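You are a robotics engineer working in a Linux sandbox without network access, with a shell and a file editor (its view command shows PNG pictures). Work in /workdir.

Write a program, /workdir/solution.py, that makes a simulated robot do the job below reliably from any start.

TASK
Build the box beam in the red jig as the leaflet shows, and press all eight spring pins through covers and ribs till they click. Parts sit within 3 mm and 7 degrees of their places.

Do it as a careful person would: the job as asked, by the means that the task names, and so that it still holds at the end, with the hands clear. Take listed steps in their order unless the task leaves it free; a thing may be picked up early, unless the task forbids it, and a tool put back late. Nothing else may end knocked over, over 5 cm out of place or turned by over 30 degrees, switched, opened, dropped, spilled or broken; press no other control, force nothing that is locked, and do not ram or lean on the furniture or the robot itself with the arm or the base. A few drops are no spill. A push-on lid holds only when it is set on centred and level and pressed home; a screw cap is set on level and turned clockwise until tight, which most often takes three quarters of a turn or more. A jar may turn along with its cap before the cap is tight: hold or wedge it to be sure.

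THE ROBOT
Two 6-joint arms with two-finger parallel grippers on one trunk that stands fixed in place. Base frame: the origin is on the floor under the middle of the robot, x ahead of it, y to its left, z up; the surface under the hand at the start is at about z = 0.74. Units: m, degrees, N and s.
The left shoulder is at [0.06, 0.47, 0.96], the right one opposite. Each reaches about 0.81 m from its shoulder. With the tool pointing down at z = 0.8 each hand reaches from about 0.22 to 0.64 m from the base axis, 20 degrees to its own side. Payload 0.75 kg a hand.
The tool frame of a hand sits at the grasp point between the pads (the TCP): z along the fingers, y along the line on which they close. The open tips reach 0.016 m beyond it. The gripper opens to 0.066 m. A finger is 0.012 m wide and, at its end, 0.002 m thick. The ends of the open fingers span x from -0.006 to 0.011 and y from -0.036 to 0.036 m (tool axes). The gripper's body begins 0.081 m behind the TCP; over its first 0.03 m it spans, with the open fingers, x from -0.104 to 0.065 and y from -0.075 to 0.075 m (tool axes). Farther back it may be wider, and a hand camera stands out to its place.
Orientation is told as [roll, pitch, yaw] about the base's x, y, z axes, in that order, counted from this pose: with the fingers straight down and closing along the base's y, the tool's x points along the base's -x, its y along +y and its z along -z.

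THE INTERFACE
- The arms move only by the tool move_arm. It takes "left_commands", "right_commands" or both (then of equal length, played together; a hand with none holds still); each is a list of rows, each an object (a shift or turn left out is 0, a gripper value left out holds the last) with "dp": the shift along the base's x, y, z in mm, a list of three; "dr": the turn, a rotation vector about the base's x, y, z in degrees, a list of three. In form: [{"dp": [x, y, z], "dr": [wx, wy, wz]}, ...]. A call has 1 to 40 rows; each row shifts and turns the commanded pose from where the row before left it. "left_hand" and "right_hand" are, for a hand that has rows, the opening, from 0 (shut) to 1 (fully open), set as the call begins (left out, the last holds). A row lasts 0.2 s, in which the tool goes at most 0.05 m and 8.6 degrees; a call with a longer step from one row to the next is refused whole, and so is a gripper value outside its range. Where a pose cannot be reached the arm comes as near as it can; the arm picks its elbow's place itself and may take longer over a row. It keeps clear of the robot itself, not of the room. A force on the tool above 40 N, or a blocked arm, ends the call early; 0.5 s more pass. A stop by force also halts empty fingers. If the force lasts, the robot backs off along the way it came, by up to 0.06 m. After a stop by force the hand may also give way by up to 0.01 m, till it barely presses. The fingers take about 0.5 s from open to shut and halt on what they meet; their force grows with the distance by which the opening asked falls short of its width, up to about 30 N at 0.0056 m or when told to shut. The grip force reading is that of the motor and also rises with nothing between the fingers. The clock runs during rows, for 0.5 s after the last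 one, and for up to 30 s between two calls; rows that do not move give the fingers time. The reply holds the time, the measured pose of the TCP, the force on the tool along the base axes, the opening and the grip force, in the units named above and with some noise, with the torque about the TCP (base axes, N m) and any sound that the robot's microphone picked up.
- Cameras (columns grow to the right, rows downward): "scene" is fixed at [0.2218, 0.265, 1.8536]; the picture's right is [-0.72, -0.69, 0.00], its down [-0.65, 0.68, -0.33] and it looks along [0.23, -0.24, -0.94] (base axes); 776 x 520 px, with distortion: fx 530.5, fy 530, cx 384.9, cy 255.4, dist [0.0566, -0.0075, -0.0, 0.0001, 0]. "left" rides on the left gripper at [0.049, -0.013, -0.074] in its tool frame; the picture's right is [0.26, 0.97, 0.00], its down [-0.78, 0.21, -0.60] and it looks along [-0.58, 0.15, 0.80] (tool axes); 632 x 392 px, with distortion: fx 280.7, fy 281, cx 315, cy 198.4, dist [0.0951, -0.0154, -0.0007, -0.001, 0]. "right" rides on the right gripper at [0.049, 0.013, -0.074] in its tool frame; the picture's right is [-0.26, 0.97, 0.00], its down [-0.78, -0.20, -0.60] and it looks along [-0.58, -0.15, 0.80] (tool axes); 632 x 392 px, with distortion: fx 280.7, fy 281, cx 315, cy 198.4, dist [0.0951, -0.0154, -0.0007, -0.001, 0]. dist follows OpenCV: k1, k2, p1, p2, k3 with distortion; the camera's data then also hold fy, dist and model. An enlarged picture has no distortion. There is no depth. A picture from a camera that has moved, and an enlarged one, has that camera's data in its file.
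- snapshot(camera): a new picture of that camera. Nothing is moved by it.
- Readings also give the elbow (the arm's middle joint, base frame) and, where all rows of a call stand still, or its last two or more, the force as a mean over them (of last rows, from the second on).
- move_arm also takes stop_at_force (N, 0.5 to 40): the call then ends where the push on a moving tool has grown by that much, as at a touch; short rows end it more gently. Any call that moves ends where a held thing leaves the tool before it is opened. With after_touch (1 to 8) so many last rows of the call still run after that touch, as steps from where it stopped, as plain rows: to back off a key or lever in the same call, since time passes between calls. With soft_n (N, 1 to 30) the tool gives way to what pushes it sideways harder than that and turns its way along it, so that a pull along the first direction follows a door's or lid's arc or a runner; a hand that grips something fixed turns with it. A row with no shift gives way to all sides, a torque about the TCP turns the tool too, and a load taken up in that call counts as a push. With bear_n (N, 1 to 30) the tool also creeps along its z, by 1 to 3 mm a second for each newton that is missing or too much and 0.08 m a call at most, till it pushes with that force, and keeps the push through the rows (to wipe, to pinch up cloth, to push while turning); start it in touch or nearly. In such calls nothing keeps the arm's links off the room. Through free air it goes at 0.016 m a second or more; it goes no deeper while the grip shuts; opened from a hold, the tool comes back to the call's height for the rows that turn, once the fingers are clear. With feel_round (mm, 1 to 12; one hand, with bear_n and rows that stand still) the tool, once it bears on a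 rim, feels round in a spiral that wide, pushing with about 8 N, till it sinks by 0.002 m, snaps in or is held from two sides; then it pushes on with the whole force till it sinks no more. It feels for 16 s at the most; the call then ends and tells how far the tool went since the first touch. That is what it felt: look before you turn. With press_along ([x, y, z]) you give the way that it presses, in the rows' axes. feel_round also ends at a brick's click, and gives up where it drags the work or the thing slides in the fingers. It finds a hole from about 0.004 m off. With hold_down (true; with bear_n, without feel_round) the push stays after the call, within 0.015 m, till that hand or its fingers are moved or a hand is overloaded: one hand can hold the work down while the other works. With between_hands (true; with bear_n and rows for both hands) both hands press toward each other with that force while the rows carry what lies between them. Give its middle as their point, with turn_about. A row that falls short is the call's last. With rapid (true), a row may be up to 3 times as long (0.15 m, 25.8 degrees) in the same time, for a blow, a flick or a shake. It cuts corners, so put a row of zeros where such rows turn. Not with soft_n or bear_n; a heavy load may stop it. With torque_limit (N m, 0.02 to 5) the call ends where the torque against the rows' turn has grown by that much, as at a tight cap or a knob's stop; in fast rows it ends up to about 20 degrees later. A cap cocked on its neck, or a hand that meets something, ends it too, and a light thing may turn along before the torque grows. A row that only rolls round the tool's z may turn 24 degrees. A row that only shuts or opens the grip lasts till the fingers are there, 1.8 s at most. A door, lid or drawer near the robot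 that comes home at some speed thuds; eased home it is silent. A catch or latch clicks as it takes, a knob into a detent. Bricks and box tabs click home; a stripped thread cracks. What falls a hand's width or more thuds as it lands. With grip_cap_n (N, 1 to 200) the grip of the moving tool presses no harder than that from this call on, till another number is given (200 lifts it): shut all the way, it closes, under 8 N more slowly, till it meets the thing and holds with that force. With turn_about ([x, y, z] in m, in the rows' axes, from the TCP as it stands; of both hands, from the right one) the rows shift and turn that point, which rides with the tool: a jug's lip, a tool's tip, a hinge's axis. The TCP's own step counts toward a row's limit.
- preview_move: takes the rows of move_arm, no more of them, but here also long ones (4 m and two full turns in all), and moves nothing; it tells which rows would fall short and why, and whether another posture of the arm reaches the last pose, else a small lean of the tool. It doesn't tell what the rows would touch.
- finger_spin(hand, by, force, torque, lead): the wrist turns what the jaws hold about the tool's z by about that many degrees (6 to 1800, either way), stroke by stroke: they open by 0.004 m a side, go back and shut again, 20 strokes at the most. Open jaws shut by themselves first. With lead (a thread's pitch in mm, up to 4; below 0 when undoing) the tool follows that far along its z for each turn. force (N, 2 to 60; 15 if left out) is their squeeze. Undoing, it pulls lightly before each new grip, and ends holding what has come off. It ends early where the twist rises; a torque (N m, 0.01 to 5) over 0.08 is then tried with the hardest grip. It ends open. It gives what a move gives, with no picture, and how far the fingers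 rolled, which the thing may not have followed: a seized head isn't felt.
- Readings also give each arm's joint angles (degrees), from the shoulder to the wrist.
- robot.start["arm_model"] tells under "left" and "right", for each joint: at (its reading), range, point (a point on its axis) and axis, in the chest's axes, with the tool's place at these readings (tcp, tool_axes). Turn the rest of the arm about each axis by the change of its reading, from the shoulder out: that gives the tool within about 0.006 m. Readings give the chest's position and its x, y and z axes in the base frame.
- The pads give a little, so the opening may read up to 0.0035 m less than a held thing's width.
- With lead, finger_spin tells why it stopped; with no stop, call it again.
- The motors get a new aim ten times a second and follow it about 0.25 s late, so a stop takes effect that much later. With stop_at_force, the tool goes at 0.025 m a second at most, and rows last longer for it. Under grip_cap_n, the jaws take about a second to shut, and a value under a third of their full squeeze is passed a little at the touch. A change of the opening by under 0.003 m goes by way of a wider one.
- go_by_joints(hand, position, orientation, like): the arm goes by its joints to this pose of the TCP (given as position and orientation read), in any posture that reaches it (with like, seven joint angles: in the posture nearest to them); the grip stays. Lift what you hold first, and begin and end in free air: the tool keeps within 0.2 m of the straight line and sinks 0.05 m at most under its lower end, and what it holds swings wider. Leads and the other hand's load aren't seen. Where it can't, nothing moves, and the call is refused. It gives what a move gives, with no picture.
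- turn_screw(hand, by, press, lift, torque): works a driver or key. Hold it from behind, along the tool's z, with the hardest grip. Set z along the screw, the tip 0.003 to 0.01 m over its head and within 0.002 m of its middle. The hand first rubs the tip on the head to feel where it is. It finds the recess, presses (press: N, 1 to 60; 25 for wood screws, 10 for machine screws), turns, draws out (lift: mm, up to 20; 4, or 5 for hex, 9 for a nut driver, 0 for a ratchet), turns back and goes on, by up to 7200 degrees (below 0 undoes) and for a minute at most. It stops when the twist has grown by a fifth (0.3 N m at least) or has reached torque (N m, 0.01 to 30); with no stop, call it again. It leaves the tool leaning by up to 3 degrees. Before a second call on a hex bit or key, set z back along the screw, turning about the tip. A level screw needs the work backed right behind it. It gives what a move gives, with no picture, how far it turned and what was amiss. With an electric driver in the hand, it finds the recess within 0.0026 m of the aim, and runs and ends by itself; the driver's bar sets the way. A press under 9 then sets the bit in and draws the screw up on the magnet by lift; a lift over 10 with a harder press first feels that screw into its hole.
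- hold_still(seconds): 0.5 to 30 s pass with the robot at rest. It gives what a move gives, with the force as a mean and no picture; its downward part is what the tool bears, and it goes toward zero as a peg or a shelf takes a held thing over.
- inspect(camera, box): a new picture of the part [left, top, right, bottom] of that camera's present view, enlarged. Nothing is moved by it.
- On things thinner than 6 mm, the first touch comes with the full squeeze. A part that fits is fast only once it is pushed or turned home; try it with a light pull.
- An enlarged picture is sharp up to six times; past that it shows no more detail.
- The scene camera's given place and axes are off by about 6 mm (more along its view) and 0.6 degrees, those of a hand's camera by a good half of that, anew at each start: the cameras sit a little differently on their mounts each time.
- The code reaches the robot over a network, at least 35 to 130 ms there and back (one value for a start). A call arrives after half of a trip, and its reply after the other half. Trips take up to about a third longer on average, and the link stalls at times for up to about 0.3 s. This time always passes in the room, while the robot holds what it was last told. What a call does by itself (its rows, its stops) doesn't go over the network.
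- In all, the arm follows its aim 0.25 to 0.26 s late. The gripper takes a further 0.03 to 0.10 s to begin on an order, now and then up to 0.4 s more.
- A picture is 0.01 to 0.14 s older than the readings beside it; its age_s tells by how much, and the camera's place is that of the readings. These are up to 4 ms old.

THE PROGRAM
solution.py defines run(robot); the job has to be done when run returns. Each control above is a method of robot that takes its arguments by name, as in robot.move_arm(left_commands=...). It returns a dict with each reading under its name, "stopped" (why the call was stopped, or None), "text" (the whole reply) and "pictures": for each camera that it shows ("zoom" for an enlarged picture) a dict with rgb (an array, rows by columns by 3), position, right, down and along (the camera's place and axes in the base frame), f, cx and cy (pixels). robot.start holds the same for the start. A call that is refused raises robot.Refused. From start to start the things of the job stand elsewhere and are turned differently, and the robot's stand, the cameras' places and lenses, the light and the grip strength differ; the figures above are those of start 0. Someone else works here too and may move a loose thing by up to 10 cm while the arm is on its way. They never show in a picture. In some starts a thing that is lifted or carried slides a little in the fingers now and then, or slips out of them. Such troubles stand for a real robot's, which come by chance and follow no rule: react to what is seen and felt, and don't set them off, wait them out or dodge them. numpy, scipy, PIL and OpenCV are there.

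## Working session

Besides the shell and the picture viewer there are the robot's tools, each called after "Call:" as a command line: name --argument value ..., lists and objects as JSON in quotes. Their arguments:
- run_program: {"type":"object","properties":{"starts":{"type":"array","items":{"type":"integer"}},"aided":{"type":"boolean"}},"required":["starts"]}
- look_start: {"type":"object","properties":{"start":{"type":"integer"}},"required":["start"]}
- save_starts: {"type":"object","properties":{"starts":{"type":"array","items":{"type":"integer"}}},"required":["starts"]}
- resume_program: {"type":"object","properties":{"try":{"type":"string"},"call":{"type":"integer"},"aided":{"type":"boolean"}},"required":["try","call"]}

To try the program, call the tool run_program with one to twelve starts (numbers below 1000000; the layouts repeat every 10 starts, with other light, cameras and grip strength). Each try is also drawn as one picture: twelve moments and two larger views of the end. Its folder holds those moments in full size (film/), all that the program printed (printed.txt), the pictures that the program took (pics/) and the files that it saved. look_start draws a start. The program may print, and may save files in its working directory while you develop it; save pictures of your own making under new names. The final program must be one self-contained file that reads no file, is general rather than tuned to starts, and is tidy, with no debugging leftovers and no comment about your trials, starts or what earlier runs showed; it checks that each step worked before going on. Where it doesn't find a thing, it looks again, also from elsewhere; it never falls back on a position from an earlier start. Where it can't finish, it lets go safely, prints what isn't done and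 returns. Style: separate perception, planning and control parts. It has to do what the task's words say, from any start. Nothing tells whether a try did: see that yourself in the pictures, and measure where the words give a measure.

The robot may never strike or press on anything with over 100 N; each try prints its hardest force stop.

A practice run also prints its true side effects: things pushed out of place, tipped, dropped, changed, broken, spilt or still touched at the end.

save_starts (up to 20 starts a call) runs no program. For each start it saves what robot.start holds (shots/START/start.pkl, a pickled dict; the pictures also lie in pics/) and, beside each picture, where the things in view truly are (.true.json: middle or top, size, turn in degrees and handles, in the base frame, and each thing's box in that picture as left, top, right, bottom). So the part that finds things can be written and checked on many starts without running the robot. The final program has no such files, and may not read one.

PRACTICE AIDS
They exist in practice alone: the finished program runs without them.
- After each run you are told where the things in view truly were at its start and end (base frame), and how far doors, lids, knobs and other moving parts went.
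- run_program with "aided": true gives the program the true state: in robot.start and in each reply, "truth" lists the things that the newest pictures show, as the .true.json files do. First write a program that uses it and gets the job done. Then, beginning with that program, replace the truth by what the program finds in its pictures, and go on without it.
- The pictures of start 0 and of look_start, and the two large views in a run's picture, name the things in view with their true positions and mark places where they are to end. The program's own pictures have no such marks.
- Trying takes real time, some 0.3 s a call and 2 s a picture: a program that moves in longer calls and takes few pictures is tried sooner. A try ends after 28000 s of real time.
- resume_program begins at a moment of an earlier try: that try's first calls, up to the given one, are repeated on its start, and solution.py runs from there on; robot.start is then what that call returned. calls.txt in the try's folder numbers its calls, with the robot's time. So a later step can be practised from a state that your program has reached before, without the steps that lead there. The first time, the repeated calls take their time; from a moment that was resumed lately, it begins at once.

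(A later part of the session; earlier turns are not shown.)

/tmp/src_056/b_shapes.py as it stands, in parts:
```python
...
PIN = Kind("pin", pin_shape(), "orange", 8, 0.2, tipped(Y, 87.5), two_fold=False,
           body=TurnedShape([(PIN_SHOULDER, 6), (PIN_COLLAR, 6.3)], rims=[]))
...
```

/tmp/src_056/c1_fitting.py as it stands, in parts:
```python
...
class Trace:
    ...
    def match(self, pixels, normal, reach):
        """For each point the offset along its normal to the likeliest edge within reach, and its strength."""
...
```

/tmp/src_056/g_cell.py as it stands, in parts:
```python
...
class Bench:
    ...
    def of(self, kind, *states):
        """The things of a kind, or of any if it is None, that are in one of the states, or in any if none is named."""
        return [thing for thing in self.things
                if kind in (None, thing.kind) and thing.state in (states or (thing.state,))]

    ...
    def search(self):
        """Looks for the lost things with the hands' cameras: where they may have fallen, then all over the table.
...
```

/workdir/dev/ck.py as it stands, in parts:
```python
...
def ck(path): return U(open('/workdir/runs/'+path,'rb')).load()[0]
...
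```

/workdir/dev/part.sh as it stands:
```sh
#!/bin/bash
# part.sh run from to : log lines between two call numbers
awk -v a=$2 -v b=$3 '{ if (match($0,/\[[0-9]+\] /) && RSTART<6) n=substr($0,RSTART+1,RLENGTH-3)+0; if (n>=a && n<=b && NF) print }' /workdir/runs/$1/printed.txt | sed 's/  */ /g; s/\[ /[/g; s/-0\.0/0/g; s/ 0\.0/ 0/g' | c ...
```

View /tmp/a.png

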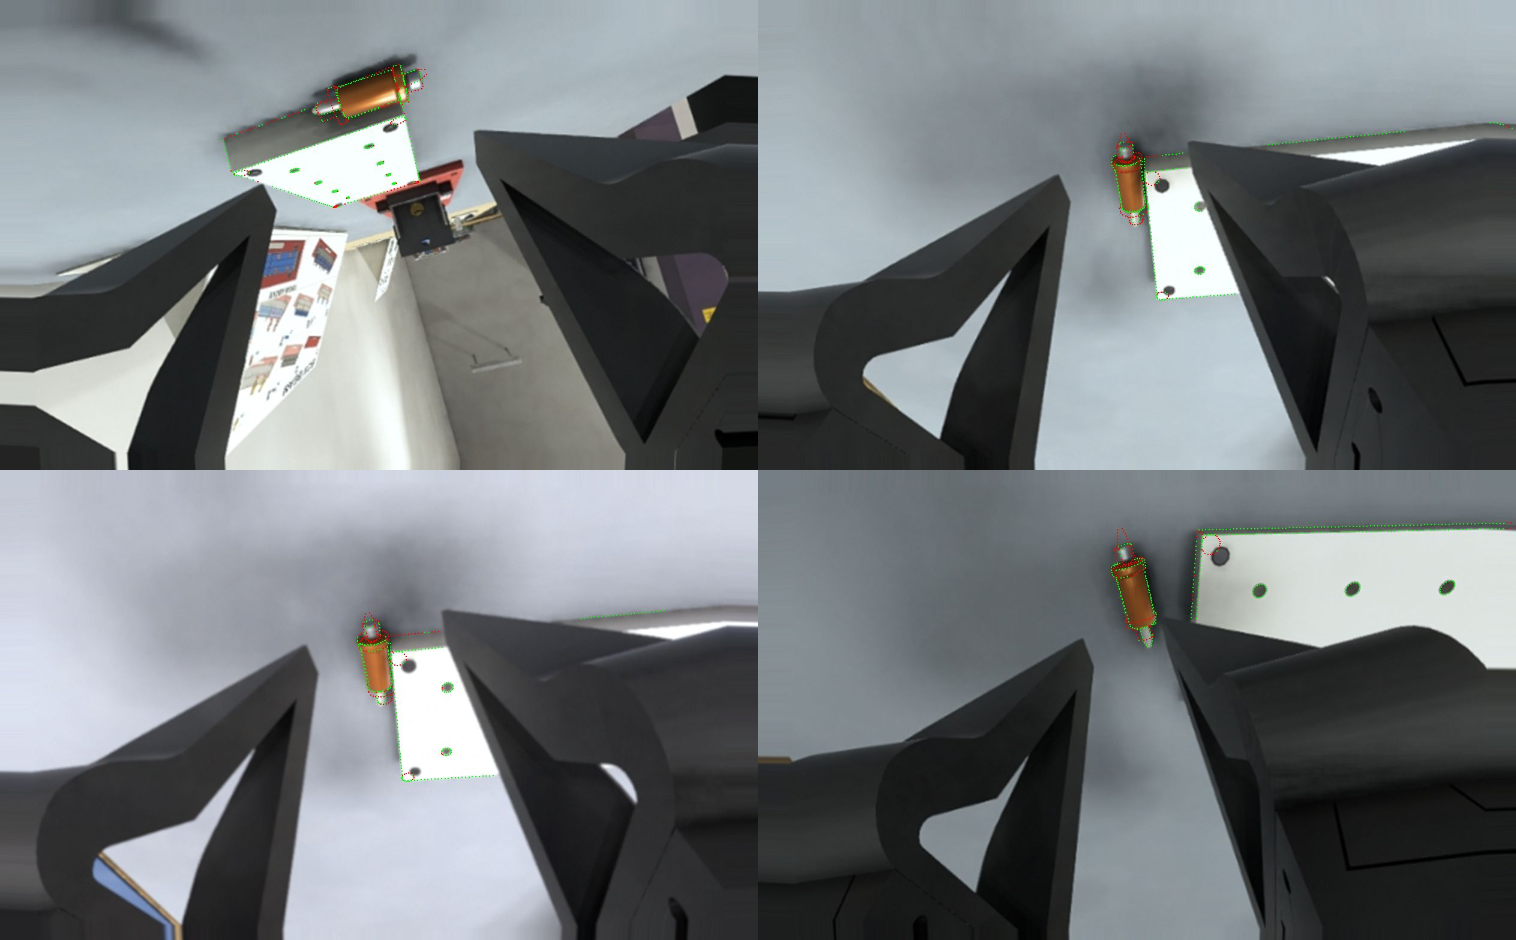

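```bash
cd /workdir; cat > dev/pushlag.py <<'E'
import re,glob,sys,numpy as np
for run in sorted(glob.glob('runs/05[3-6]*_start*')):
    L=open(run+'/printed.txt').read().split('\n')
    for i,l in enumerate(L):
        if l.startswith('PUSH'):
            out=[];on=False;res=''
            for k in L[i+1:i+25]:
                if re.match('PUSH|PICK',k): break
                if k.startswith('SURVEY'): break
                if 'step h0' in k and not out: on=True; continue
                if on and 'step' in k: on=False
                m=re.search(r'glide \[(.*?)\]',k)
                if m and on: out.append(np.linalg.norm(np.array(m.group(1).split(),float)[:3]).round(1))
                if k.startswith('!!'): res=k[8:50]
            if out or res: print(run[5:],re.sub(' +',' ',l)[:70],*out,res)
E
python3 dev/pushlag.py; dev/part.sh 055_start121 670 760 190 | grep -v 'seen_pl\|glide' | head -70
```

```text
055_start120 PUSH pin [ 639. -224. 746.] by right t22H way [ -1. -39. 0.] 2.3 
055_start120 PUSH pin [636. 47. 746.] by left t43H way [25. 53. 0.] 4.1 
055_start121 PUSH pin [ 525. -186. 746.] by right t0L way [13. -9. 0.] 2.3 
055_start121 PUSH pin [ 529. -189. 746.] by right t0L way [14. -7. 0.] 2.4 
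055_start121 PUSH pin [ 540. -188. 746.] by right t12H way [-38. 9. 0.] 2.3 
055_start122 PUSH pin [ 585. -353. 746.] by right t0H way [ 6. -59. 0.] 0.5 
055_start124 PUSH pin [ 510. -412. 746.] by right t0L way [ 55. -21. 0.] 9.1  the right arm's move ended early: stopped
055_start126 PUSH pin [624. 51. 746.] by left t37H way [15. -6. 0.] 1.1 
055_start130 PUSH pin [ 639. -226. 746.] by right t22H way [ -1. -39. 0.] 2.8 
055_start130 PUSH pin [636. 47. 747.] by left t43H way [23. 54. 0.] 2.0 
056_start131 PUSH pin [ 521. -186. 746.] by right t0H way [38. 9. 0.] 1.6 4.1 
056_start132 PUSH pin [ 585. -353. 746.] by right t0L way [ 7. -59. 0.] 3.7 4.4 1.7 
056_start134 PUSH pin [ 509. -411. 747.] by right t0H way [ 55. -21. 0.] 6.2 9.1  the right arm's move ended early: stopped
056_start140 PUSH pin [ 638. -225. 746.] by right t22H way [ -1. -39. 0.] 2.1 6.3 
056_start140 PUSH pin [636. 46. 746.] by left t43H way [26. 53. 0.] 3.3 1.5 3.7 
056_start141 PUSH pin [ 520. -186. 746.] by right t0L way [38. 8. 0.] 0.8 1.5 
056_start142 PUSH pin [ 585. -352. 746.] by right t0L way [ 7. -59. 0.] 2.5 4.3 3.0 
056_start144 PUSH pin [ 509. -411. 747.] by right t12L way [ 55. -22. 0.] 2.8 2.2 1.3 
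 [670] hold #0 0.49/0.46 0.52/0.48 d [0.1 -0.1 -0.3 -0.1 -0.1 0]
 [671] step h13 [0.4 0.5 12.2] rot 1.0
 [672] step h9 [0.1 0.2 8.9] rot 0.4
 [673] press 4 at [485.2 -84.3 832.0] F [1.9 3.0 4.4] w 12.7
 [674] press 8 at [484.5 -84.7 829.3] F [2.2 2.9 7.0] w 12.7
 [675] press 11 at [483.5 -85.0 827.6] F [1.5 2.1 10.1] w 12.7
 [676] move_arm: heard: snap
 [676] press 14 at [482.4 -85.9 822.7] F [6.3 9.4 12.1] w 12.7
 [677] press 0 at [482.2 -86.3 823.0] F [-2.4 -6.4 -1.8] w 12.7
 [678] grip 32 -> 31.8 force 0
=== checkpoint call 679 (goal 17) t=1571 cpu=96
!! [679] no pin is to be seen
no pin is to be seen
SURVEY pin[243 609 747]
PICK pin [243. 609. 747.] by left t27H o32 w12 sk[0 0] cost 0 final False
 [691] resting_fit 0.26/0.10 n87 d [6.6 2.9 -0.1 0 0 2.8]
 [691] resting_fit 0.26/0.08 n86 d [7.5 2.1 0 0 0.1 -1.3]
!! [691] the pin is not where it was
the pin is not where it was
SEARCH ['pin']
 [702] look_at [243. 609. 770.] from [53. 19. 159.]
 [702] LEANING pin None lost [242.9 608.6 746.5] [-1.0 0 0]
 [705] look_at [400. -110. 740.] from [-11. 57. 204.]
 [705] LEANING pin None lost [242.9 608.6 746.5] [-1.0 0 0]
 [708] look_at [650. -110. 740.] from [-117. 73. 277.]
SURVEY pin[527 -185 746]
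PICK pin [527. -185. 746.] by right t49L o21 w14 sk[0 0] cost 4.0 final False
 [713] resting_fit 0.69/0.47 n289 d [-0.4 1.3 -0.8 -0.5 -0.1 -0.2]
 [713] resting_fit 0.44/0.42 n70 d [-1.7 -0.2 -0.1 -0.1 -0.5 2.5]
 [713] resting_fit 0.25/0.22 n63 d [-0.1 -4.0 0.3 0.1 0.4 1.9]
PUSH pin [525. -186. 746.] by right t0L way [13. -9. 0.]
 [716] resting_fit 0.72/0.65 n179 d [0.2 0.2 -0.6 -0.3 -0.1 0.5]
 [716] resting_fit 0.49/0.40 n77 d [1.8 0.2 -0.2 0 -0.1 0.8]
 [716] resting_fit 0.37/0.21 n77 d [1.5 -0.1 -0.1 0 0.1 -0.2]
 [718] step h4 [-0.9 0.8 4.5] rot 0.6
 [719] step h0 [-0.2 1.2 0.6] rot 0.7
 [721] step h0 [0.1 1.9 0.8] rot 0.3
SEARCH ['pin']
 [734] look_at [539. -187. 770.] from [24. -56. 179.]
SURVEY pin[528 -192 746]
PUSH pin [528. -192. 746.] by right t12H way [57. 16. 0.]
 [738] resting_fit 0.77/0.53 n189 d [-0.1 0.4 -0.7 0 -0.1 -0.1]
 [738] resting_fit 0.50/0.35 n80 d [1.1 4.3 0.1 0 -0.1 2.5]
 [738] resting_fit 0.40/0.25 n81 d [1.0 3.2 0 0 0 -0.9]
PUSH pin [529. -189. 746.] by right t0L way [14. -7. 0.]
 [740] resting_fit 0.78/0.70 n171 d [0.1 -0.3 -0.5 0 -0.1 0.1]
 [740] resting_fit 0.47/0.22 n70 d [0.5 0.3 0 0 0 1.3]
 [740] resting_fit 0.37/0.13 n78 d [0.1 -1.1 0.1 0 0.1 1.8]
 [742] step h4 [-1.8 -1.5 2.8] rot 0.5
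 [743] step h0 [0 -0.1 -0.6] rot 0.4
 [745] step h0 [0.1 -0.3 0.2] rot 0.4
SURVEY pin[540 -188 746]
PUSH pin [540. -188. 746.] by right t12L way [-59. 7. 0.]
 [758] resting_fit 0.71/0.63 n87 d [0.2 -1.2 -0.7 -0.2 0 -0.4]
 [758] resting_fit 0.50/0.33 n80 d [0.7 -2.7 -0.1 0 0 -6.6]
 [758] resting_fit 0.33/0.19 n88 d [-0.7 2.5 0 0 0.2 -4.8]
PUSH pin [540. -188. 746.] by right t12H way [-38. 9. 0.]
 [760] resting_fit 0.73/0.66 n111 d [-0.4 -0.3 -0.8 -0.2 0 0]
 [760] resting_fit 0.56/0.35 n84 d [-0.4 -0.1 0 0 0 0.5]
 [760] resting_fit 0.36/0.21 n89 d [-0.1 -1.6 0 0 0.1 3.1]
```

```bash
cd /workdir && wc -l src/*.py && grep -n "def push_start" -A75 src/e_planning.py
```

```text
   213 src/a_geometry.py
   207 src/b_shapes.py
   299 src/c1_fitting.py
   318 src/c2_survey.py
   191 src/d_kinematics.py
   676 src/e_planning.py
   258 src/f_arm.py
   344 src/g_cell.py
   398 src/h_skills.py
   166 src/i_job.py
  3070 total
489:def push_start(model, kind, at, room, contact, way):
490-    """The best pose of the shut hand beside a point of a part from which it can go that way, and its cost."""
491-    hand, own, tools = hand_shape(0, model.side), Room([(kind.shape, at)]), pushing_tools(model, contact)
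492-    costs = sum(model.strain(model.joints(pose(by) @ tools)) for by in (-8 * unit(way), way, HOVER * Z)) / 3
493-    costs[(tools[:, 2, :3] @ hand.corners().T).min(1) + tools[:, 2, 3] < TABLE] = np.inf
494-    choices = [(np.inf, 0, None)]
495-    for k in [k for k in np.argsort(costs + np.arange(len(tools)) / 400)[:90] if costs[k] < 9]:
496-        starts = (shifted(tools[k], -back * unit(way)) for back in (4, 6, 9, 13, 18))
497-        start = next((start for start in starts
498-                      if all(own.clearance(hand, shifted(start, rise * Z), 2) > 1.2 for rise in (0, 8, 20))), None)
499-        if start is None:
500-            continue
501-        extremes = np.array([shifted(start, by) for by in (-2 * Z, HOVER * Z, way + 4 * unit(way))])
502-        least, strain = 4, model.strain(model.joints(extremes))
503-        for by in (0 * Z, 8 * Z, 20 * Z, way / 2, way, way + 8 * Z):
504-            least = min(least, room.clearance(hand, shifted(start, by), 4)) if least > 0.5 else 0
505-        if least > 0.5 and np.isfinite(strain).all():
506-            choices.append((strain.mean() / 2 + (4 - least) ** 2 / 4, k, start))
507-            if least > 3 or len(choices) > 8:
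508-                break
509-    cost, _, start = min(choices)
510-    return cost, start
511-
512-
513-def pushing_points(kind, at):
514-    """Points round a part's foot, each with a direction in which it can be pushed there."""
515-    corners, points = carry(at, kind.shape.corners()), []
516-    if kind is PIN:
517-        along, middle = unit(at[:3, 2] * [1, 1, 0]), np.r_[kind.middle(at)[:2], corners[:, 2].min()]
518-        return ([(middle + 2 * along - 6 * across, across) for across in (np.cross(Z, along), np.cross(along, Z))]
519-                + [(middle - PIN_LENGTH / 2 * end, about_z(swing) @ end)
520-                   for end in (along, -along) for swing in (0, 22, -22)])
521-    outline = np.insert(cv2.convexHull(corners[:, :2].astype(np.float32))[:, 0], 2, corners[:, 2].min(), axis=1)
522-    for a, b in zip(outline, np.roll(outline, -1, 0)):
523-        for point in np.linspace(a, b, int(np.linalg.norm(b - a) / 10) + 3)[1:-1]:
524-            if all(np.linalg.norm(point - other) > 0.12 * np.ptp(outline, axis=0).max() for other, _ in points):
525-                points.append((point, unit(np.cross(Z, b - a))))
526-    return [(point, about_z(swing) @ inward) for point, inward in points for swing in (0, 25, -25)]
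527-
528-
529-def push_options(models, kind, at, room, table_edge):
530-    """For each point and direction the push of the best length, as (point, way, outcome); the most promising first."""
531-    options = []
532-    for contact, direction in pushing_points(kind, at):
533-        outcomes = []
534-        for length in (12, 22, 35, 55):
535-            outcome = pushed(kind, at, room, contact, length * direction)
536-            if outcome is None or abs(gap(at, outcome)[5]) > 65 or kind.middle(outcome)[0] < table_edge + 40:
537-                break
538-            sources = takings(models, kind, outcome, room, twisted=False)
539-            ease = min(min((source.cost + source.own).min() for source in sources), HOPELESS)
540-            outcomes.append((ease - room.clearance(kind.shape, outcome, 20) / 4 + length / 30, length, outcome))
541-        options += [(score, contact, length * direction, outcome) for score, length, outcome in sorted(outcomes)[:1]]
542-    return [option[1:] for option in sorted(options, key=lambda option: option[0])]
543-
544-
545-def freeing_push(models, kind, at, room, table_edge, tried=0, further=1):
546-    """A push after which, or after further ones, a part can be taken well. Once some were tried, others are chosen.
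547-
548-    The fingers easily glance off a pin's end, so a push there counts as harder.
549-    """
550-    pushes, tall = [], np.ptp(carry(at, kind.shape.corners())[:, 2]) > 10
551-    for contact, way, outcome in push_options(models, kind, at, room, table_edge):
552-        for model, height in itertools.product(models, (1.5, 5, 8)[:1 + 2 * tall]):
553-            cost, start = push_start(model, kind, at, room, contact + height * Z, way)
554-            if start is not None:
555-                ends = (pushed(kind, at, room, contact, share * way) for share in (0.75, 1.2))
556-                costs = [np.inf if end is None else taking_cost(models, kind, end, room, HOPELESS) for end in ends]
557-                endwise = kind is PIN and abs(unit(way) @ at[:3, 2]) > 0.7
558-                pushes.append(Push(cost + height / 10 + 2 * endwise, np.minimum(costs, HOPELESS).mean(), model.side,
559-                                   inverse(at) @ start, way + 4 * unit(way), outcome))
560-                break
561-        if len(pushes) >= 8 + tried or sum(push.cost() < 3 for push in pushes) > tried:
562-            break
563-    pushes.sort(key=Push.cost)
564-    for push in pushes[:4] if pushes and further and pushes[0].cost() > 8 else []:
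```

```bash
cd /workdir && grep -n "def push\b\|def push(" -A60 src/h_skills.py
```

```text
58:    def push(self, thing, push):
59-        """Slides a part over the table with the shut fingers."""
60-        known, (arm, surprise) = thing.sighted, self.visit(thing, push.side, push.approach, 40)
61-        if np.linalg.norm(surprise) > (6 if known else 1):
62-            return
63-        tool, thing.pushes = thing.at @ push.approach, thing.pushes + 1
64-        self.reach_down(arm, tool, 0, thing)
65-        for share in np.linspace(0, 1, int(np.linalg.norm(push.way) / 20) + 2)[1:]:
66-            arm.glide(shifted(tool, share * push.way), free=False)
67-            if np.linalg.norm(arm.miss(shifted(tool, share * push.way), FINGERTIPS)) > 10:
68-                raise Setback(f"the fingers stall as they push the {thing.kind.name}")
69-        arm.step_to(shifted(tool, push.way), FINGERTIPS, 0, free=False)
70-        arm.glide(shifted(arm.tool, HOVER * Z - 4 * unit(push.way)), free=False)
71-        before, thing.at, thing.state, thing.sighted = thing.at, push.outcome, "loose", False
72-        self.bench.survey()
73-        thing.failures = thing.failures + 1 if thing.kind.resemble(before, thing.at) else 0
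74-
75-    def close_gently(self, arm, width, skew):
76-        """Shuts the fingers on a pin, which a hard pinch in the wrong place would shoot away; tells if they sit well.
77-
78-        Fingers that stall when they come square are dragging on the table, and are raised a little.
79-        Those that come well askew may wedge the pin lengthwise, so they only just touch it.
80-        """
81-        for force in (2.5, 2.5) if abs(skew) > 30 else (5, 8) if skew else (5, 8, 10, 12):
82-            if arm.width > width + 3:
83-                if force > 8:
84-                    arm.nudge(0.7 * Z, free=False)
85-                arm.grip(0, force)
86-        return width - 1.7 < arm.width < width + 3
87-
88-    def close_on(self, arm, thing, grasp, twist=(0, 0)):
89-        """Shuts the fingers on a part, which turns and shifts it to lie square between them.
90-
91-        Any hold may be kept on a part that is hard to get at: it serves to bring the part to a better place.
92-        """
93-        opening = arm.opening
94-        sound = thing.kind is not PIN or self.close_gently(arm, grasp.width, twist[0])
95-        in_hand = inverse(arm.tool) @ thing.at
96-        if sound:
97-            arm.grip(0)
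98-        width = arm.width
99-        if not (sound and grasp.matches(width)):
100-            wedged = thing.kind is PIN and width > grasp.width + 3
101-            if (any(twist) or not grasp.fine) and arm.holds_something() and not wedged:
102-                arm.hold(thing, in_hand, Grasp(grasp.tool, grasp.point, width, fine=False))
103-            else:
104-                arm.grip(opening)
105-            raise Setback(f"the fingers shut to {width:.0f} mm on the {thing.kind.name}")
106-        closing, pinched = in_hand[:3, :3] @ grasp.tool[:3, 1], carry(in_hand, grasp.point)
107-        square = turn(unit(np.cross(closing, Y)) * angle_between(closing, Y))
108-        arm.hold(thing, pose(pinched * [1, 0, 1], square) @ shifted(in_hand, -pinched), grasp)
109-
110-    def check_hold(self, arm, view):
111-        """Sees how the part sits in the fingers now; tells how far it has slid or swung."""
112-        thing = arm.load
113-        spreads = [thing.slip_doubt(arm.tool, *slip) for slip in ((0.6, 0.8, 0.6), (3, 6, 2), (8, 25, 4))]
114-        screens = [(other.kind.shape, other.at) for other in self.bench.of(None, "set")]
115-        expected = arm.tool @ thing.in_hand
116-        fit = likeliest_fit([view], thing.kind, expected, spreads, screens)
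117-        if not (fit.shows(thing.kind, expected) and arm.holds_something()):
118-            raise Setback(f"the {thing.kind.name} is not seen in the fingers")
```

```bash
cd /workdir && cat dev/t_l4.py && cat dev/ed.py && sed -n 440,490p src/e_planning.py && sed -n 560,580p src/e_planning.py
```

```text
from lean import *
for run,c,ns in (('055_start124','ck_689',(696,697,698,699)),('056_start134',None,(840,841,842,843,844))):
    c=c or max((p for p in glob.glob('/workdir/runs/'+run+'/ck_*') if int(p.split('_')[-1][:-4])<836),key=lambda p:int(p.split('_')[-1][:-4])).split('/')[-1][:-4]
    job=ck(run+'/'+c+'.pkl'); b=job.bench; m=job.models[1]
    st=b.of(PIN_STAND)[0].at; th=b.of(PIN,'loose')[0]
    for f in fits(run):
        if f['n']==ns[0]-1: print(f['name'],f1(f['at'][:3,3]),f1(f['at'][:3,2]), yaw_of(f['at']))
    print('pin in stand',f1(carry(inverse(st),th.at[:3,3])),f1(carry(inverse(st),carry(th.at,45*Z))),'stand',f1(st[:3,3]),yaw_of(st))
    f=open('/workdir/runs/%s/moves.pkl'%run,'rb')
    while True:
        try: d=pickle.load(f)
        except EOFError: break
        if d['n'] in ns:
            t=m.tool(d['q']); tips=carry(t,hand_shape(0,'right').solids[0][:4])
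            print(d['n'],d['who'],'tip',f1(carry(t,[2.5,0,16])),'low %.1f'%tips[:,2].min(),'in stand',f1(carry(inverse(st),carry(t,[2.5,0,16]))),'x',f1(t[:3,0]),'F',f1(d['F']),'cmd',f1(d['commands'][-1][:3,3]-d['c0'][:3,3]))
def sub(path, old, new, count=1):
    path='/workdir/'+path if not path.startswith('/') else path
    s=open(path).read(); assert s.count(old)==count or (count==0 and old in s),(path,old,s.count(old)); open(path,'w').write(s.replace(old,new))
        reach = Reach(model, PIN, grasps, poses, room, (14, 9), 15 * Z, held=True)
        index, cost = reach.easiest()
        if np.isfinite(cost):
            moves.append(Move(cost, reach, index, at))
            moves[-1].approach = inverse(at) @ reach.tools[reach.cost[:, index].argmin(), index]
    return min(moves, key=Move.rank, default=None)


class Push:
    """A push with shut fingers: the tool's pose at its beginning, its way, and where the part should end.

    It has a cost of its own, and that of getting hold of the part afterwards.
    """

    def __init__(self, own, afterwards, side, approach, way, outcome):
        self.own, self.afterwards = own, afterwards
        self.side, self.approach, self.way, self.outcome = side, approach, way, outcome

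    def cost(self):
        return self.own + self.afterwards


def pushed(kind, at, room, contact, way):
    """Where a part goes if a fingertip that touches it at a point goes a level way; None if it would jam.

    A pin doesn't swing round the fingertip as the others do: it rolls on, in a wide arc round its thinner end.
    """
    inertia = (np.ptp(kind.shape.corners(), axis=0) ** 2).sum() / 16
    contact = carry(inverse(at), contact)
    for step in [way / 6] * 6:
        middle = kind.middle(at)
        lever = (carry(at, contact) - middle) * [1, 1, 0]
        slide = step if kind is PIN else (inertia * step + lever * (lever @ step)) / (inertia + lever @ lever)
        spin = np.cross(at[:3, 2], slide) * Z / 220 if kind is PIN else np.cross(lever, slide) / inertia
        at = pose(middle + slide, turn(np.degrees(spin))) @ shifted(at, -middle)
    asides = [0 * way] + [length * about_z(angle) @ unit(way) for length in (3, 7) for angle in (0, 45, -45, 90, -90)]
    ends = (shifted(at, aside) for aside in asides)
    return next((end for end in ends if room.clearance(kind.shape, end, 1) > -0.5), None)


def pushing_tools(model, contact):
    """Poses of the shut hand in which its fingertips are over a point, and as low as that point."""
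    rotations = np.array([stance(model, contact, tilt, swing, roll) for tilt in (0, 12, 22, 30, 37, 43, 49, 55)
                          for swing in range(-60, 61, 15) if tilt or not swing for roll in range(-150, 151, 30)])
    tips = hand_shape(0, model.side).solids[0][:4] @ rotations.transpose(0, 2, 1)
    return np.array([pose(contact - [*tip.mean(0)[:2], tip[:, 2].min()], rotation)
                     for tip, rotation in zip(tips, rotations)])


def push_start(model, kind, at, room, contact, way):
    """The best pose of the shut hand beside a point of a part from which it can go that way, and its cost."""
                break
        if len(pushes) >= 8 + tried or sum(push.cost() < 3 for push in pushes) > tried:
            break
    pushes.sort(key=Push.cost)
    for push in pushes[:4] if pushes and further and pushes[0].cost() > 8 else []:
        following = freeing_push(models, kind, push.outcome, room, table_edge, 0, further - 1)
        push.afterwards = min(push.afterwards, following.cost() + 1 if following else np.inf)
    return sorted(pushes, key=Push.cost)[tried % len(pushes)] if pushes else None


def free_table(room, nearest):
    """Places on the near part of the table, from that x on, and how far each lies from the things round it."""
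    places = np.array([(x, y) for x in np.arange(nearest, 520, 22) for y in range(-396, 397, 22)])
    free = np.full(len(places), 200.0)
    for shape, _, _, corners in room.things:
        if shape is not PLATFORM:
            outline = cv2.convexHull(corners[:, :2].astype(np.float32))
            free = np.minimum(free, [-cv2.pointPolygonTest(outline, tuple(place), True) for place in places])
    return places, free
```

```bash
cd /workdir && cat src/f_arm.py
```

```text
# ======================================================================================
# CONTROL: the arms
# ======================================================================================


class Slack:
    """How far each joint trails its aim: a sag by gravity, and a play by friction. Learnt on the way."""

    def __init__(self):
        sag_per_load = [0, -0.217, -0.25, -0.4, -0.45, 0]
        play = [0.16, 0.35, 0.25, 0.12, 0.22, 0.12]
        play_per_load = [0, 0.095, 0.06, 0, 0, 0]
        self.terms = np.column_stack([sag_per_load, play, play_per_load, np.zeros(6), np.zeros(6)])
        self.doubts = np.array([np.diag([b, 0.15, d, 0.2, 0.05]) ** 2
                                for b, d in zip([0, .04, .08, .3, .3, 0], [0, .03, .05, .1, .1, 0])])

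    @staticmethod
    def _features(load, sense):
        return np.column_stack([load, sense, sense * np.abs(load), np.ones(6), sense])

    def lag(self, load, sense):
        return (self.terms * self._features(load, sense)).sum(1)

    def forget(self, distance):
        """Far from where they were learnt, the local terms count for less."""
        self.doubts[:, 3, 3] += min(distance / 200, 1) * 0.15 ** 2 + 0.01 ** 2
        self.doubts[:, 4, 4] += min(distance / 200, 1) * 0.05 ** 2 + 0.01 ** 2

    def learn(self, load, sense, lag, slid, noise):
        """A joint that slid shows its lag; one that stuck shows only that the lag is no smaller."""
        features = self._features(load, sense)
        surprise = lag - self.lag(load, sense)
        for joint in np.flatnonzero(slid | (surprise * sense > 0)):
            lever = self.doubts[joint] @ features[joint]
            gain = lever / (lever @ features[joint] + noise ** 2)
            self.terms[joint] += gain * surprise[joint]
            self.doubts[joint] -= np.outer(gain, lever)


class Setback(Exception):
    """A step did not work out; the message says what was seen or felt."""


class Arm:
    """Moves one arm to true poses, making up for its errors, its sag and its play."""

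    def __init__(self, robot, side):
        self.robot, self.side = robot, side
        self.model, self.slack = ArmModel(robot.start, side), Slack()
        self.linkage = self.model.linkage
        self.take(robot.start)
        self.command, self.aim, self.astray = self.read, self.q, True
        self.opening, self.load, self.parked, self.sounds = FULL_OPENING, None, False, []

    @property
    def tool(self):
        return self.model.tool(self.q)

    @property
    def width(self):
        return 1000 * float(self.reading("grip_width"))

    def holds_something(self):
        return self.width > EMPTY_WIDTH

    def reading(self, name):
        return np.array(self.reply[f"{self.side}_{name}"], float)

    @property
    def payload(self):
        return self.load.kind.weight if self.load else 0.0

    def loads(self, q):
        return self.linkage.loads(q, self.payload)

    def call(self, control, **arguments):
        """Calls one of the robot's controls, and notes what was heard."""
        try:
            reply = getattr(self.robot, control)(**arguments)
        except self.robot.Refused as refusal:
            self.command, self.aim, self.astray = self.read, self.q, True
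            raise Setback(f"{control} was refused: {refusal}") from refusal
        self.sounds += re.findall(r"\w+", " ".join(re.findall(r"heard:(.*)", reply["text"])))
        return reply

    def take(self, reply):
        self.reply, self.read = reply, read_pose(reply, self.side)
        self.q = self.linkage.blend(self.reading("joint angles")[USED_JOINTS], self.read)

    def look(self, box=None):
        """A picture of the hand's camera, placed by the arm's model, in which the fingers count as a screen."""
        if box is None:
            picture = self.call("snapshot", camera=self.side)["pictures"][self.side]
        else:
            picture = self.call("inspect", camera=self.side, box=box)["pictures"]["zoom"]
        self.read = told_camera(picture) @ self.model.told_fingers
        self.q = self.linkage.blend(self.q, self.read)
        view = View(picture, self.model.camera(self.q))
        view.screens = [(fingers_shape(self.width), self.tool)]
        return view

    def anchor(self):
        """Gives the robot an absolute command near the present pose, so that the commanded pose is known."""
        wanted = self.linkage.tool(self.q + self.slack.lag(self.loads(self.q), np.zeros(6)))
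        place = wanted[:3, 3].round()
        angles = Rotation.from_matrix(wanted[:3, :3] @ POINTING_DOWN).as_euler("xyz", degrees=True).round()
        self.take(self.call("go_by_joints", hand=self.side, position=(place / 1000).tolist(),
                            orientation=angles.tolist(), like=np.insert(self.q, 2, 0).round(1).tolist()))
        self.command = pose(place, Rotation.from_euler("xyz", angles, degrees=True).as_matrix() @ POINTING_DOWN)
        self.aim, self.astray = self.linkage.solve(self.command), False

    def send(self, commands, opening=None, **options):
        """Sends the commanded pose through these poses. The robot rounds each row's shift to tenths."""
        rows = []
        for command in commands:
            whole = gap(self.command, command)
            parts = int(max(np.linalg.norm(whole[:3]) / 48, np.linalg.norm(whole[3:]) / 8.3)) + 1
            for _ in range(parts):
                rows.append(np.r_[(whole[:3] / parts).round(1), (whole[3:] / parts).round(2)])
                self.command = nudged(self.command, rows[-1])
        if opening is not None and opening != self.opening:
            self.opening, options[f"{self.side}_hand"] = opening, min(opening / FULL_OPENING, 1.0)
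        self.aim, self.parked, before = self.linkage.solve(self.command), False, self.read
        for first in range(0, len(rows), 40):
            listed = [{"dp": row[:3].tolist(), "dr": row[3:].tolist()} for row in rows[first:first + 40]]
            self.take(self.call("move_arm", **{f"{self.side}_commands": listed}, **options))
            trouble = self.reply["stopped"] or ("out of reach" if "out of reach" in self.reply["text"] else None)
            if trouble:
                self.command, self.aim, self.astray = self.read, self.q, True
                raise Setback(f"the {self.side} arm's move ended early: {trouble}")
        self.slack.forget(np.linalg.norm(gap(before, self.read) * [1, 1, 1, 3, 3, 3]))

    def grip(self, opening, force=200):
        self.send([self.command], opening, grip_cap_n=force)

    def hold(self, thing, in_hand, grasp):
        self.load, thing.state, thing.in_hand, thing.grasp, thing.sighted = thing, "held", in_hand, grasp, False

    def carried(self, opening=None):
        """The hand and its load, each a (shape, pose in the tool's frame)."""
        hand = [(hand_shape(max(self.width, opening or 0) // 4 * 4 + 4, self.side), np.eye(4))]
        return hand + [(self.load.kind.shape, self.load.in_hand)] if self.load else hand

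    def travel(self, goal, room, opening=None):
        """Goes over the things to a tool pose."""
        if self.astray:
            self.anchor()
        self.sweep(plan_path(self.model, self.q, goal, self.carried(opening), room), opening=opening)

    def glide(self, *tools, **options):
        """Goes through tool poses along straight lines."""
        if np.linalg.norm(gap(tools[-1], self.model.tool(self.model.joints(tools[-1])))) > 3:
            raise Setback(f"the {self.side} arm doesn't reach there")
        legs = zip((self.tool,) + tools, tools)
        self.sweep([q for start, end in legs for q in straight(self.model, start, end, self.q)], **options)

    def miss(self, goal, point):
        """The way from a point of the tool to where it would be in the goal pose."""
        return carry(goal, point) - carry(self.tool, point)

    def height(self, goal, point):
        return -self.miss(goal, point)[2]

    def step_to(self, goal, point, height, free=True):
        """A fine step down, which takes a point of the tool to a height over its place in the goal pose.

        It draws the tool in only so far that the shoulder, whose play is wide, needn't turn back.
        """
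        shift = self.miss(goal, point) + height * Z
        shift[:2] *= 0.8 * (np.linalg.norm(shift[:2]) > 0.3)
        turn_per_shift = np.linalg.inv(self.linkage.jacobian(self.q))[1, :3]
        outward = unit(turn_per_shift * [1, 1, 0])
        forgone = np.clip(-(turn_per_shift @ shift) / (turn_per_shift @ outward), 0, max(-shift @ outward, 0))
        self.nudge(shift + forgone * outward, free)

    def lower(self, goal, point, heights, leeway, complaint):
        """Goes down by way of some heights over the goal pose, and complains if the tool stays behind twice."""
        for height in heights:
            for _ in range(2):
                self.step_to(goal, point, height, free=False)
                if self.height(goal, point) < height + leeway:
                    break
            else:
                raise Setback(f"{complaint}, {self.height(goal, point):.0f} mm short")

    def line_up(self, goal, point, height, within):
        """Comes down till a point of the tool is at a height over its place in the goal pose, and in line with it."""
        for _ in range(4):
            self.glide(shifted(goal, (height + 18) * Z), shifted(goal, (height + 9) * Z))
            self.step_to(goal, point, height + 4)
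            self.step_to(goal, point, height)
            if np.linalg.norm(self.miss(goal, point)[:2]) < within:
                break

    def press(self, force):
        """Pushes down with about this force (N), by aims that give each joint its share of it."""
        sinking = np.linalg.solve(self.linkage.jacobian(self.q), np.r_[-Z, 0, 0, 0])
        sense = np.clip(sinking / 0.04, -1, 1) * (force > 0)
        lag = self.slack.lag(self.linkage.loads(self.q, self.payload - force), sense)
        aim = np.clip(self.q + lag, *self.linkage.limits.T)
        self.send([self.linkage.tool(step) for step in np.linspace(self.aim, aim, 4)[1:]])

    def park(self, room):
        """Swings the arm out to its side, clear of the work and of the scene camera's view."""
        if not self.parked:
            outward = 1 if self.side == "left" else -1
            place = self.linkage.shoulder + (70, 250 * outward, 60)
            self.travel(pose(place, about_z(75 * outward) @ POINTING_DOWN), room)
            self.parked = True

    def sweep(self, path, free=True, **options):
        """Takes the joints through the path's angles, to within a millimetre or two at the tool."""
        begin = passed = self.q
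        aims, sense = [self.aim], np.zeros(6)
        for q in self.model.spare_shoulder(self.q, path, self.payload):
            moving = np.abs(q - passed) > 0.03
            turned = moving & (np.sign(q - passed) != sense)
            sense, begin = np.where(turned, np.sign(q - passed), sense), np.where(turned, passed, begin)
            if turned.any():
                aims.append(np.where(moving, passed + self.slack.lag(self.loads(passed), sense), aims[-1]))
            aims.append(np.where(moving, q + self.slack.lag(self.loads(q), sense), aims[-1]))
            passed = np.where(moving, q, passed)
        self.send([self.linkage.tool(aim) for aim in paced(np.clip(aims, *self.linkage.limits.T))], **options)
        if free:
            self.slack.learn(self.loads(self.q), sense, self.aim - self.q, (self.q - begin) * sense > 0.2, 0.2)

    def nudge(self, shift, free=True, **options):
        """Shifts the tool finely. The command isn't turned, since small turns make the wrist jitter."""
        begin, start = self.q, self.linkage.tool(self.q)[:3, 3]
        shift = self.linkage.tool(self.model.joints(shifted(self.tool, shift)))[:3, 3] - start
        length = np.linalg.norm(shift)
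        parts = [1 - rest / length for rest in (22, 12, 6, 2.2) if rest < length - 1.5] + [1]
        q, aim, command, commands, sense = self.q, self.aim, self.command, [], np.zeros(6)
        for part in parts:
            load = self.loads(q)
            upper = np.maximum(self.slack.lag(load, np.ones(6)), aim - q)
            lower = np.minimum(self.slack.lag(load, -np.ones(6)), aim - q)
            moves, steers = self.linkage.jacobian(q)[:3], np.linalg.inv(self.linkage.jacobian(aim))[:, :3]
            wanted = start + part * shift - self.linkage.tool(q)[:3, 3]
            step = wanted.copy()
            for _ in range(40):
                lag = aim + steers @ step - q
                step += 0.6 * (wanted - moves @ (lag - np.clip(lag, lower, upper)))
                step = wanted + np.clip(step - wanted, [-5, -5, -22], [5, 5, 22])
            if part == 1 and np.linalg.norm(step) < 2:
                commands.append(shifted(command, step + 2.2 * Z))
            command = shifted(command, step)
            commands.append(command)
            aim = self.linkage.solve(command)
            slid = aim - q - np.clip(aim - q, lower, upper)
            turned = (np.abs(slid) > 0.01) & (np.sign(slid) != sense)
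            sense, begin = np.where(turned, np.sign(slid), sense), np.where(turned, q, begin)
            q = q + slid
        self.send(commands, **options)
        if free:
            sense = np.where(np.abs(self.q - begin) > 0.1, np.sign(self.q - begin), sense)
            self.slack.learn(self.loads(self.q), sense, self.aim - self.q, (self.q - begin) * sense > 0.1, 0.06)
```

```bash
cd /workdir && cat > dev/t_l4b.py <<'E'
from lean import *
import time
for run,c in (('055_start124','ck_689'),):
    job=ck(run+'/'+c+'.pkl'); b=job.bench
    th=b.of(PIN,'loose')[0]
    import inspect
    print(inspect.getsource(type(job).free_up) if hasattr(type(job),'free_up') else [n for n in dir(job) if not n.startswith('_')])
E
cd dev && timeout 100 python3 -u t_l4b.py; cd ..; cat src/i_job.py
```

```text
['advance', 'at_hand', 'bench', 'channel', 'deliver', 'fill', 'goals_before', 'hands', 'leave', 'models', 'must_move', 'open_goals', 'planner', 'recover', 'take']


# ======================================================================================
# THE JOB
# ======================================================================================

GOALS = ([Goal(CHANNEL, np.eye(4), 13)]
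         + [Goal(RIB, level_pose((x, 0, 2), yaw), 44) for x, yaw in ((33, 0), (95, 180), (-33, 180), (-95, 0))]
         + [Goal(BAFFLE, pose((x, 0, 2)), 44) for x in (128, 0, -128)]
         + [Goal(COVER, pose((x, 0, 40)), 28) for x in (64, -64)]
         + [Goal(PIN, pose((half * x, y, 30.3)), 11.7) for half in (1, -1) for y in (-16.5, 16.5) for x in (94, 34)])
STEPS_PER_GOAL, SETBACKS_PER_GOAL = 70, 14


class Job:
    """Fills the goals in the leaflet's order. Each step is chosen afresh from what is known of the bench."""

    def __init__(self, robot):
        self.bench = Bench(robot)
        self.hands, self.models = Hands(self.bench), [arm.model for arm in self.bench.arms]
        self.at_hand = None

    def open_goals(self):
        return GOALS[len(self.bench.of(None, "set")):]

    def channel(self):
        """The channel's pose in the jig, which leaves it a little play."""
        seat = shifted(self.bench.of(JIG)[0].at, 10 * Z)
        for placed in self.bench.of(CHANNEL, "set"):
            at = max((placed.at @ twin for twin in CHANNEL.twins), key=lambda at: at[:3, 0] @ seat[:3, 0])
            return nudged(seat, np.clip(gap(seat, at), -CHANNEL_PLAY, CHANNEL_PLAY))
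        return seat

    def goals_before(self, thing):
        return list(itertools.takewhile(lambda goal: goal.kind is not thing.kind, self.open_goals()))

    def planner(self, thing):
        earlier = self.goals_before(thing)
        return Planner(self.models, self.open_goals()[len(earlier)], earlier, self.channel(),
                       self.bench.obstacles(thing), self.bench.table_edge)

    def must_move(self, thing):
        """Whether a part whose turn hasn't come is in the way, or would be hard to get at once the beam has grown."""
        bench, channel = self.bench, self.channel()
        shape, at = self.open_goals()[0].filled(channel)
        if thing.state == "perched" or Room([(thing.kind.shape, thing.at)]).clearance(shape, at, 2) < 2:
            return True
        built = [(other.kind.shape, other.at) for other in bench.of(None, "fixed", "set")]
        later = Room(built + [goal.filled(channel) for goal in self.goals_before(thing)])
        if thing.kind is BAFFLE or thing.failures + thing.pushes > 9:
            return False
        cost = taking_cost(self.models, thing.kind, thing.at, later, HARD_TAKING)
        if EASY_TAKING < cost <= HARD_TAKING:
            return taking_cost(self.models, thing.kind, thing.at, bench.room(thing), cost) < cost - 2
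        return cost > HARD_TAKING

    def take(self, things):
        """Picks up the easiest of these parts, or pushes it free if that is hard or has failed. Else gives False."""
        moves = [(self.planner(thing).from_table(thing.at, thing.failures), thing) for thing in things]
        moves.sort(key=lambda pair: pair[0].rank() + 2 * pair[1].failures if pair[0] else 99 + pair[1].failures)
        for move, thing in moves:
            self.at_hand = thing
            cost = move.taking_cost if move and thing.failures % 4 < 3 else np.inf
            hard = cost > EASY_TAKING if thing.state == "loose" and thing.pushes < 3 else np.isinf(cost)
            push = hard and freeing_push(self.models, thing.kind, thing.at, self.bench.room(thing),
                                         self.bench.table_edge, thing.failures % 3 + max(thing.pushes - 3, 0))
            if push and push.cost() + 2 < cost:
                self.hands.push(thing, push)
            elif move:
                self.hands.pick_up(thing, move)
            if push or move:
                return True
        return False

    def deliver(self, arm):
        """Takes a held part to its goal, to the other hand, or to a better place on the table."""
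        thing = self.at_hand = arm.load
        planner = self.planner(thing)
        move = planner.from_hand(arm.model, thing.held_grasp())
        if move is None:
            self.hands.discard(arm)
            self.bench.survey()
        elif move.final:
            self.hands.build_in(arm, planner.goal, move.destination)
        elif move.taker:
            self.hands.hand_over(arm, move)
        else:
            self.hands.set_down(arm, move.destination)

    def advance(self):
        """Takes the next step toward the first open goal."""
        bench, goal = self.bench, self.open_goals()[0]
        home = goal.poses(self.channel())[0]
        for arm in bench.arms:
            if arm.load:
                return self.deliver(arm)
        for thing in bench.of(PIN, "perched"):
            if goal.kind is PIN and (sunk(thing.at, home) or stands_in_hole(thing.at, home) and thing.failures % 4 < 3):
                self.at_hand = thing
                return self.hands.press_home(thing, home)
        for thing in bench.of(None, "perched", "loose"):
            if thing.kind is not goal.kind and self.must_move(thing) and self.take([thing]):
                return
        things = bench.of(goal.kind, "perched") or bench.of(goal.kind, "loose")
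        if not things:
            raise Setback(f"no {goal.kind.name} is to be seen")
        if not self.take(things):
            for thing in things:
                bench.refute(thing)
            raise Setback(f"no hand gets at the {goal.kind.name}")

    def recover(self):
        """After a setback: gets the hands clear, and looks over the table again unless a part is still held.

        A part that keeps failing to go in is put aside if another is missing, which may lie in its way.
        """
        if self.at_hand:
            self.at_hand.failures += 1
        for arm in self.bench.arms:
            if not arm.parked:
                self.hands.back_off(arm)
            if arm.load and arm.load.failures % 3 == 2 and self.bench.of(None, "lost"):
                self.hands.discard(arm)
        if not self.bench.of(None, "held"):
            self.bench.survey()

    def fill(self, goal):
        """Works at a goal; tells whether it got filled."""
        step, setbacks = self.advance, 0
        for _ in range(STEPS_PER_GOAL):
            try:
                step()
                step = self.advance
            except (Setback, ValueError, cv2.error) as setback:
                print(setback)
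                step, setbacks = self.recover, setbacks + 1
            if goal not in self.open_goals() or setbacks > SETBACKS_PER_GOAL:
                break
        return goal not in self.open_goals()

    def leave(self):
        """Lays down whatever is held, and takes the hands away."""
        for _ in range(3):
            try:
                for arm in self.bench.arms:
                    if arm.load:
                        self.hands.back_off(arm)
                    if arm.load:
                        self.hands.discard(arm)
                return self.bench.park(*self.bench.arms)
            except Setback as setback:
                print(setback)


def run(robot):
    job = Job(robot)
    try:
        job.bench.take_stock()
        for goal in GOALS:
            if not job.fill(goal):
                break
    except Setback as setback:
        print(setback)
    job.leave()
    missing = [goal.kind.name for goal in job.open_goals()]
    print("Not done: " + ", ".join(missing) if missing else "The beam is built and all eight pins are home.")
```

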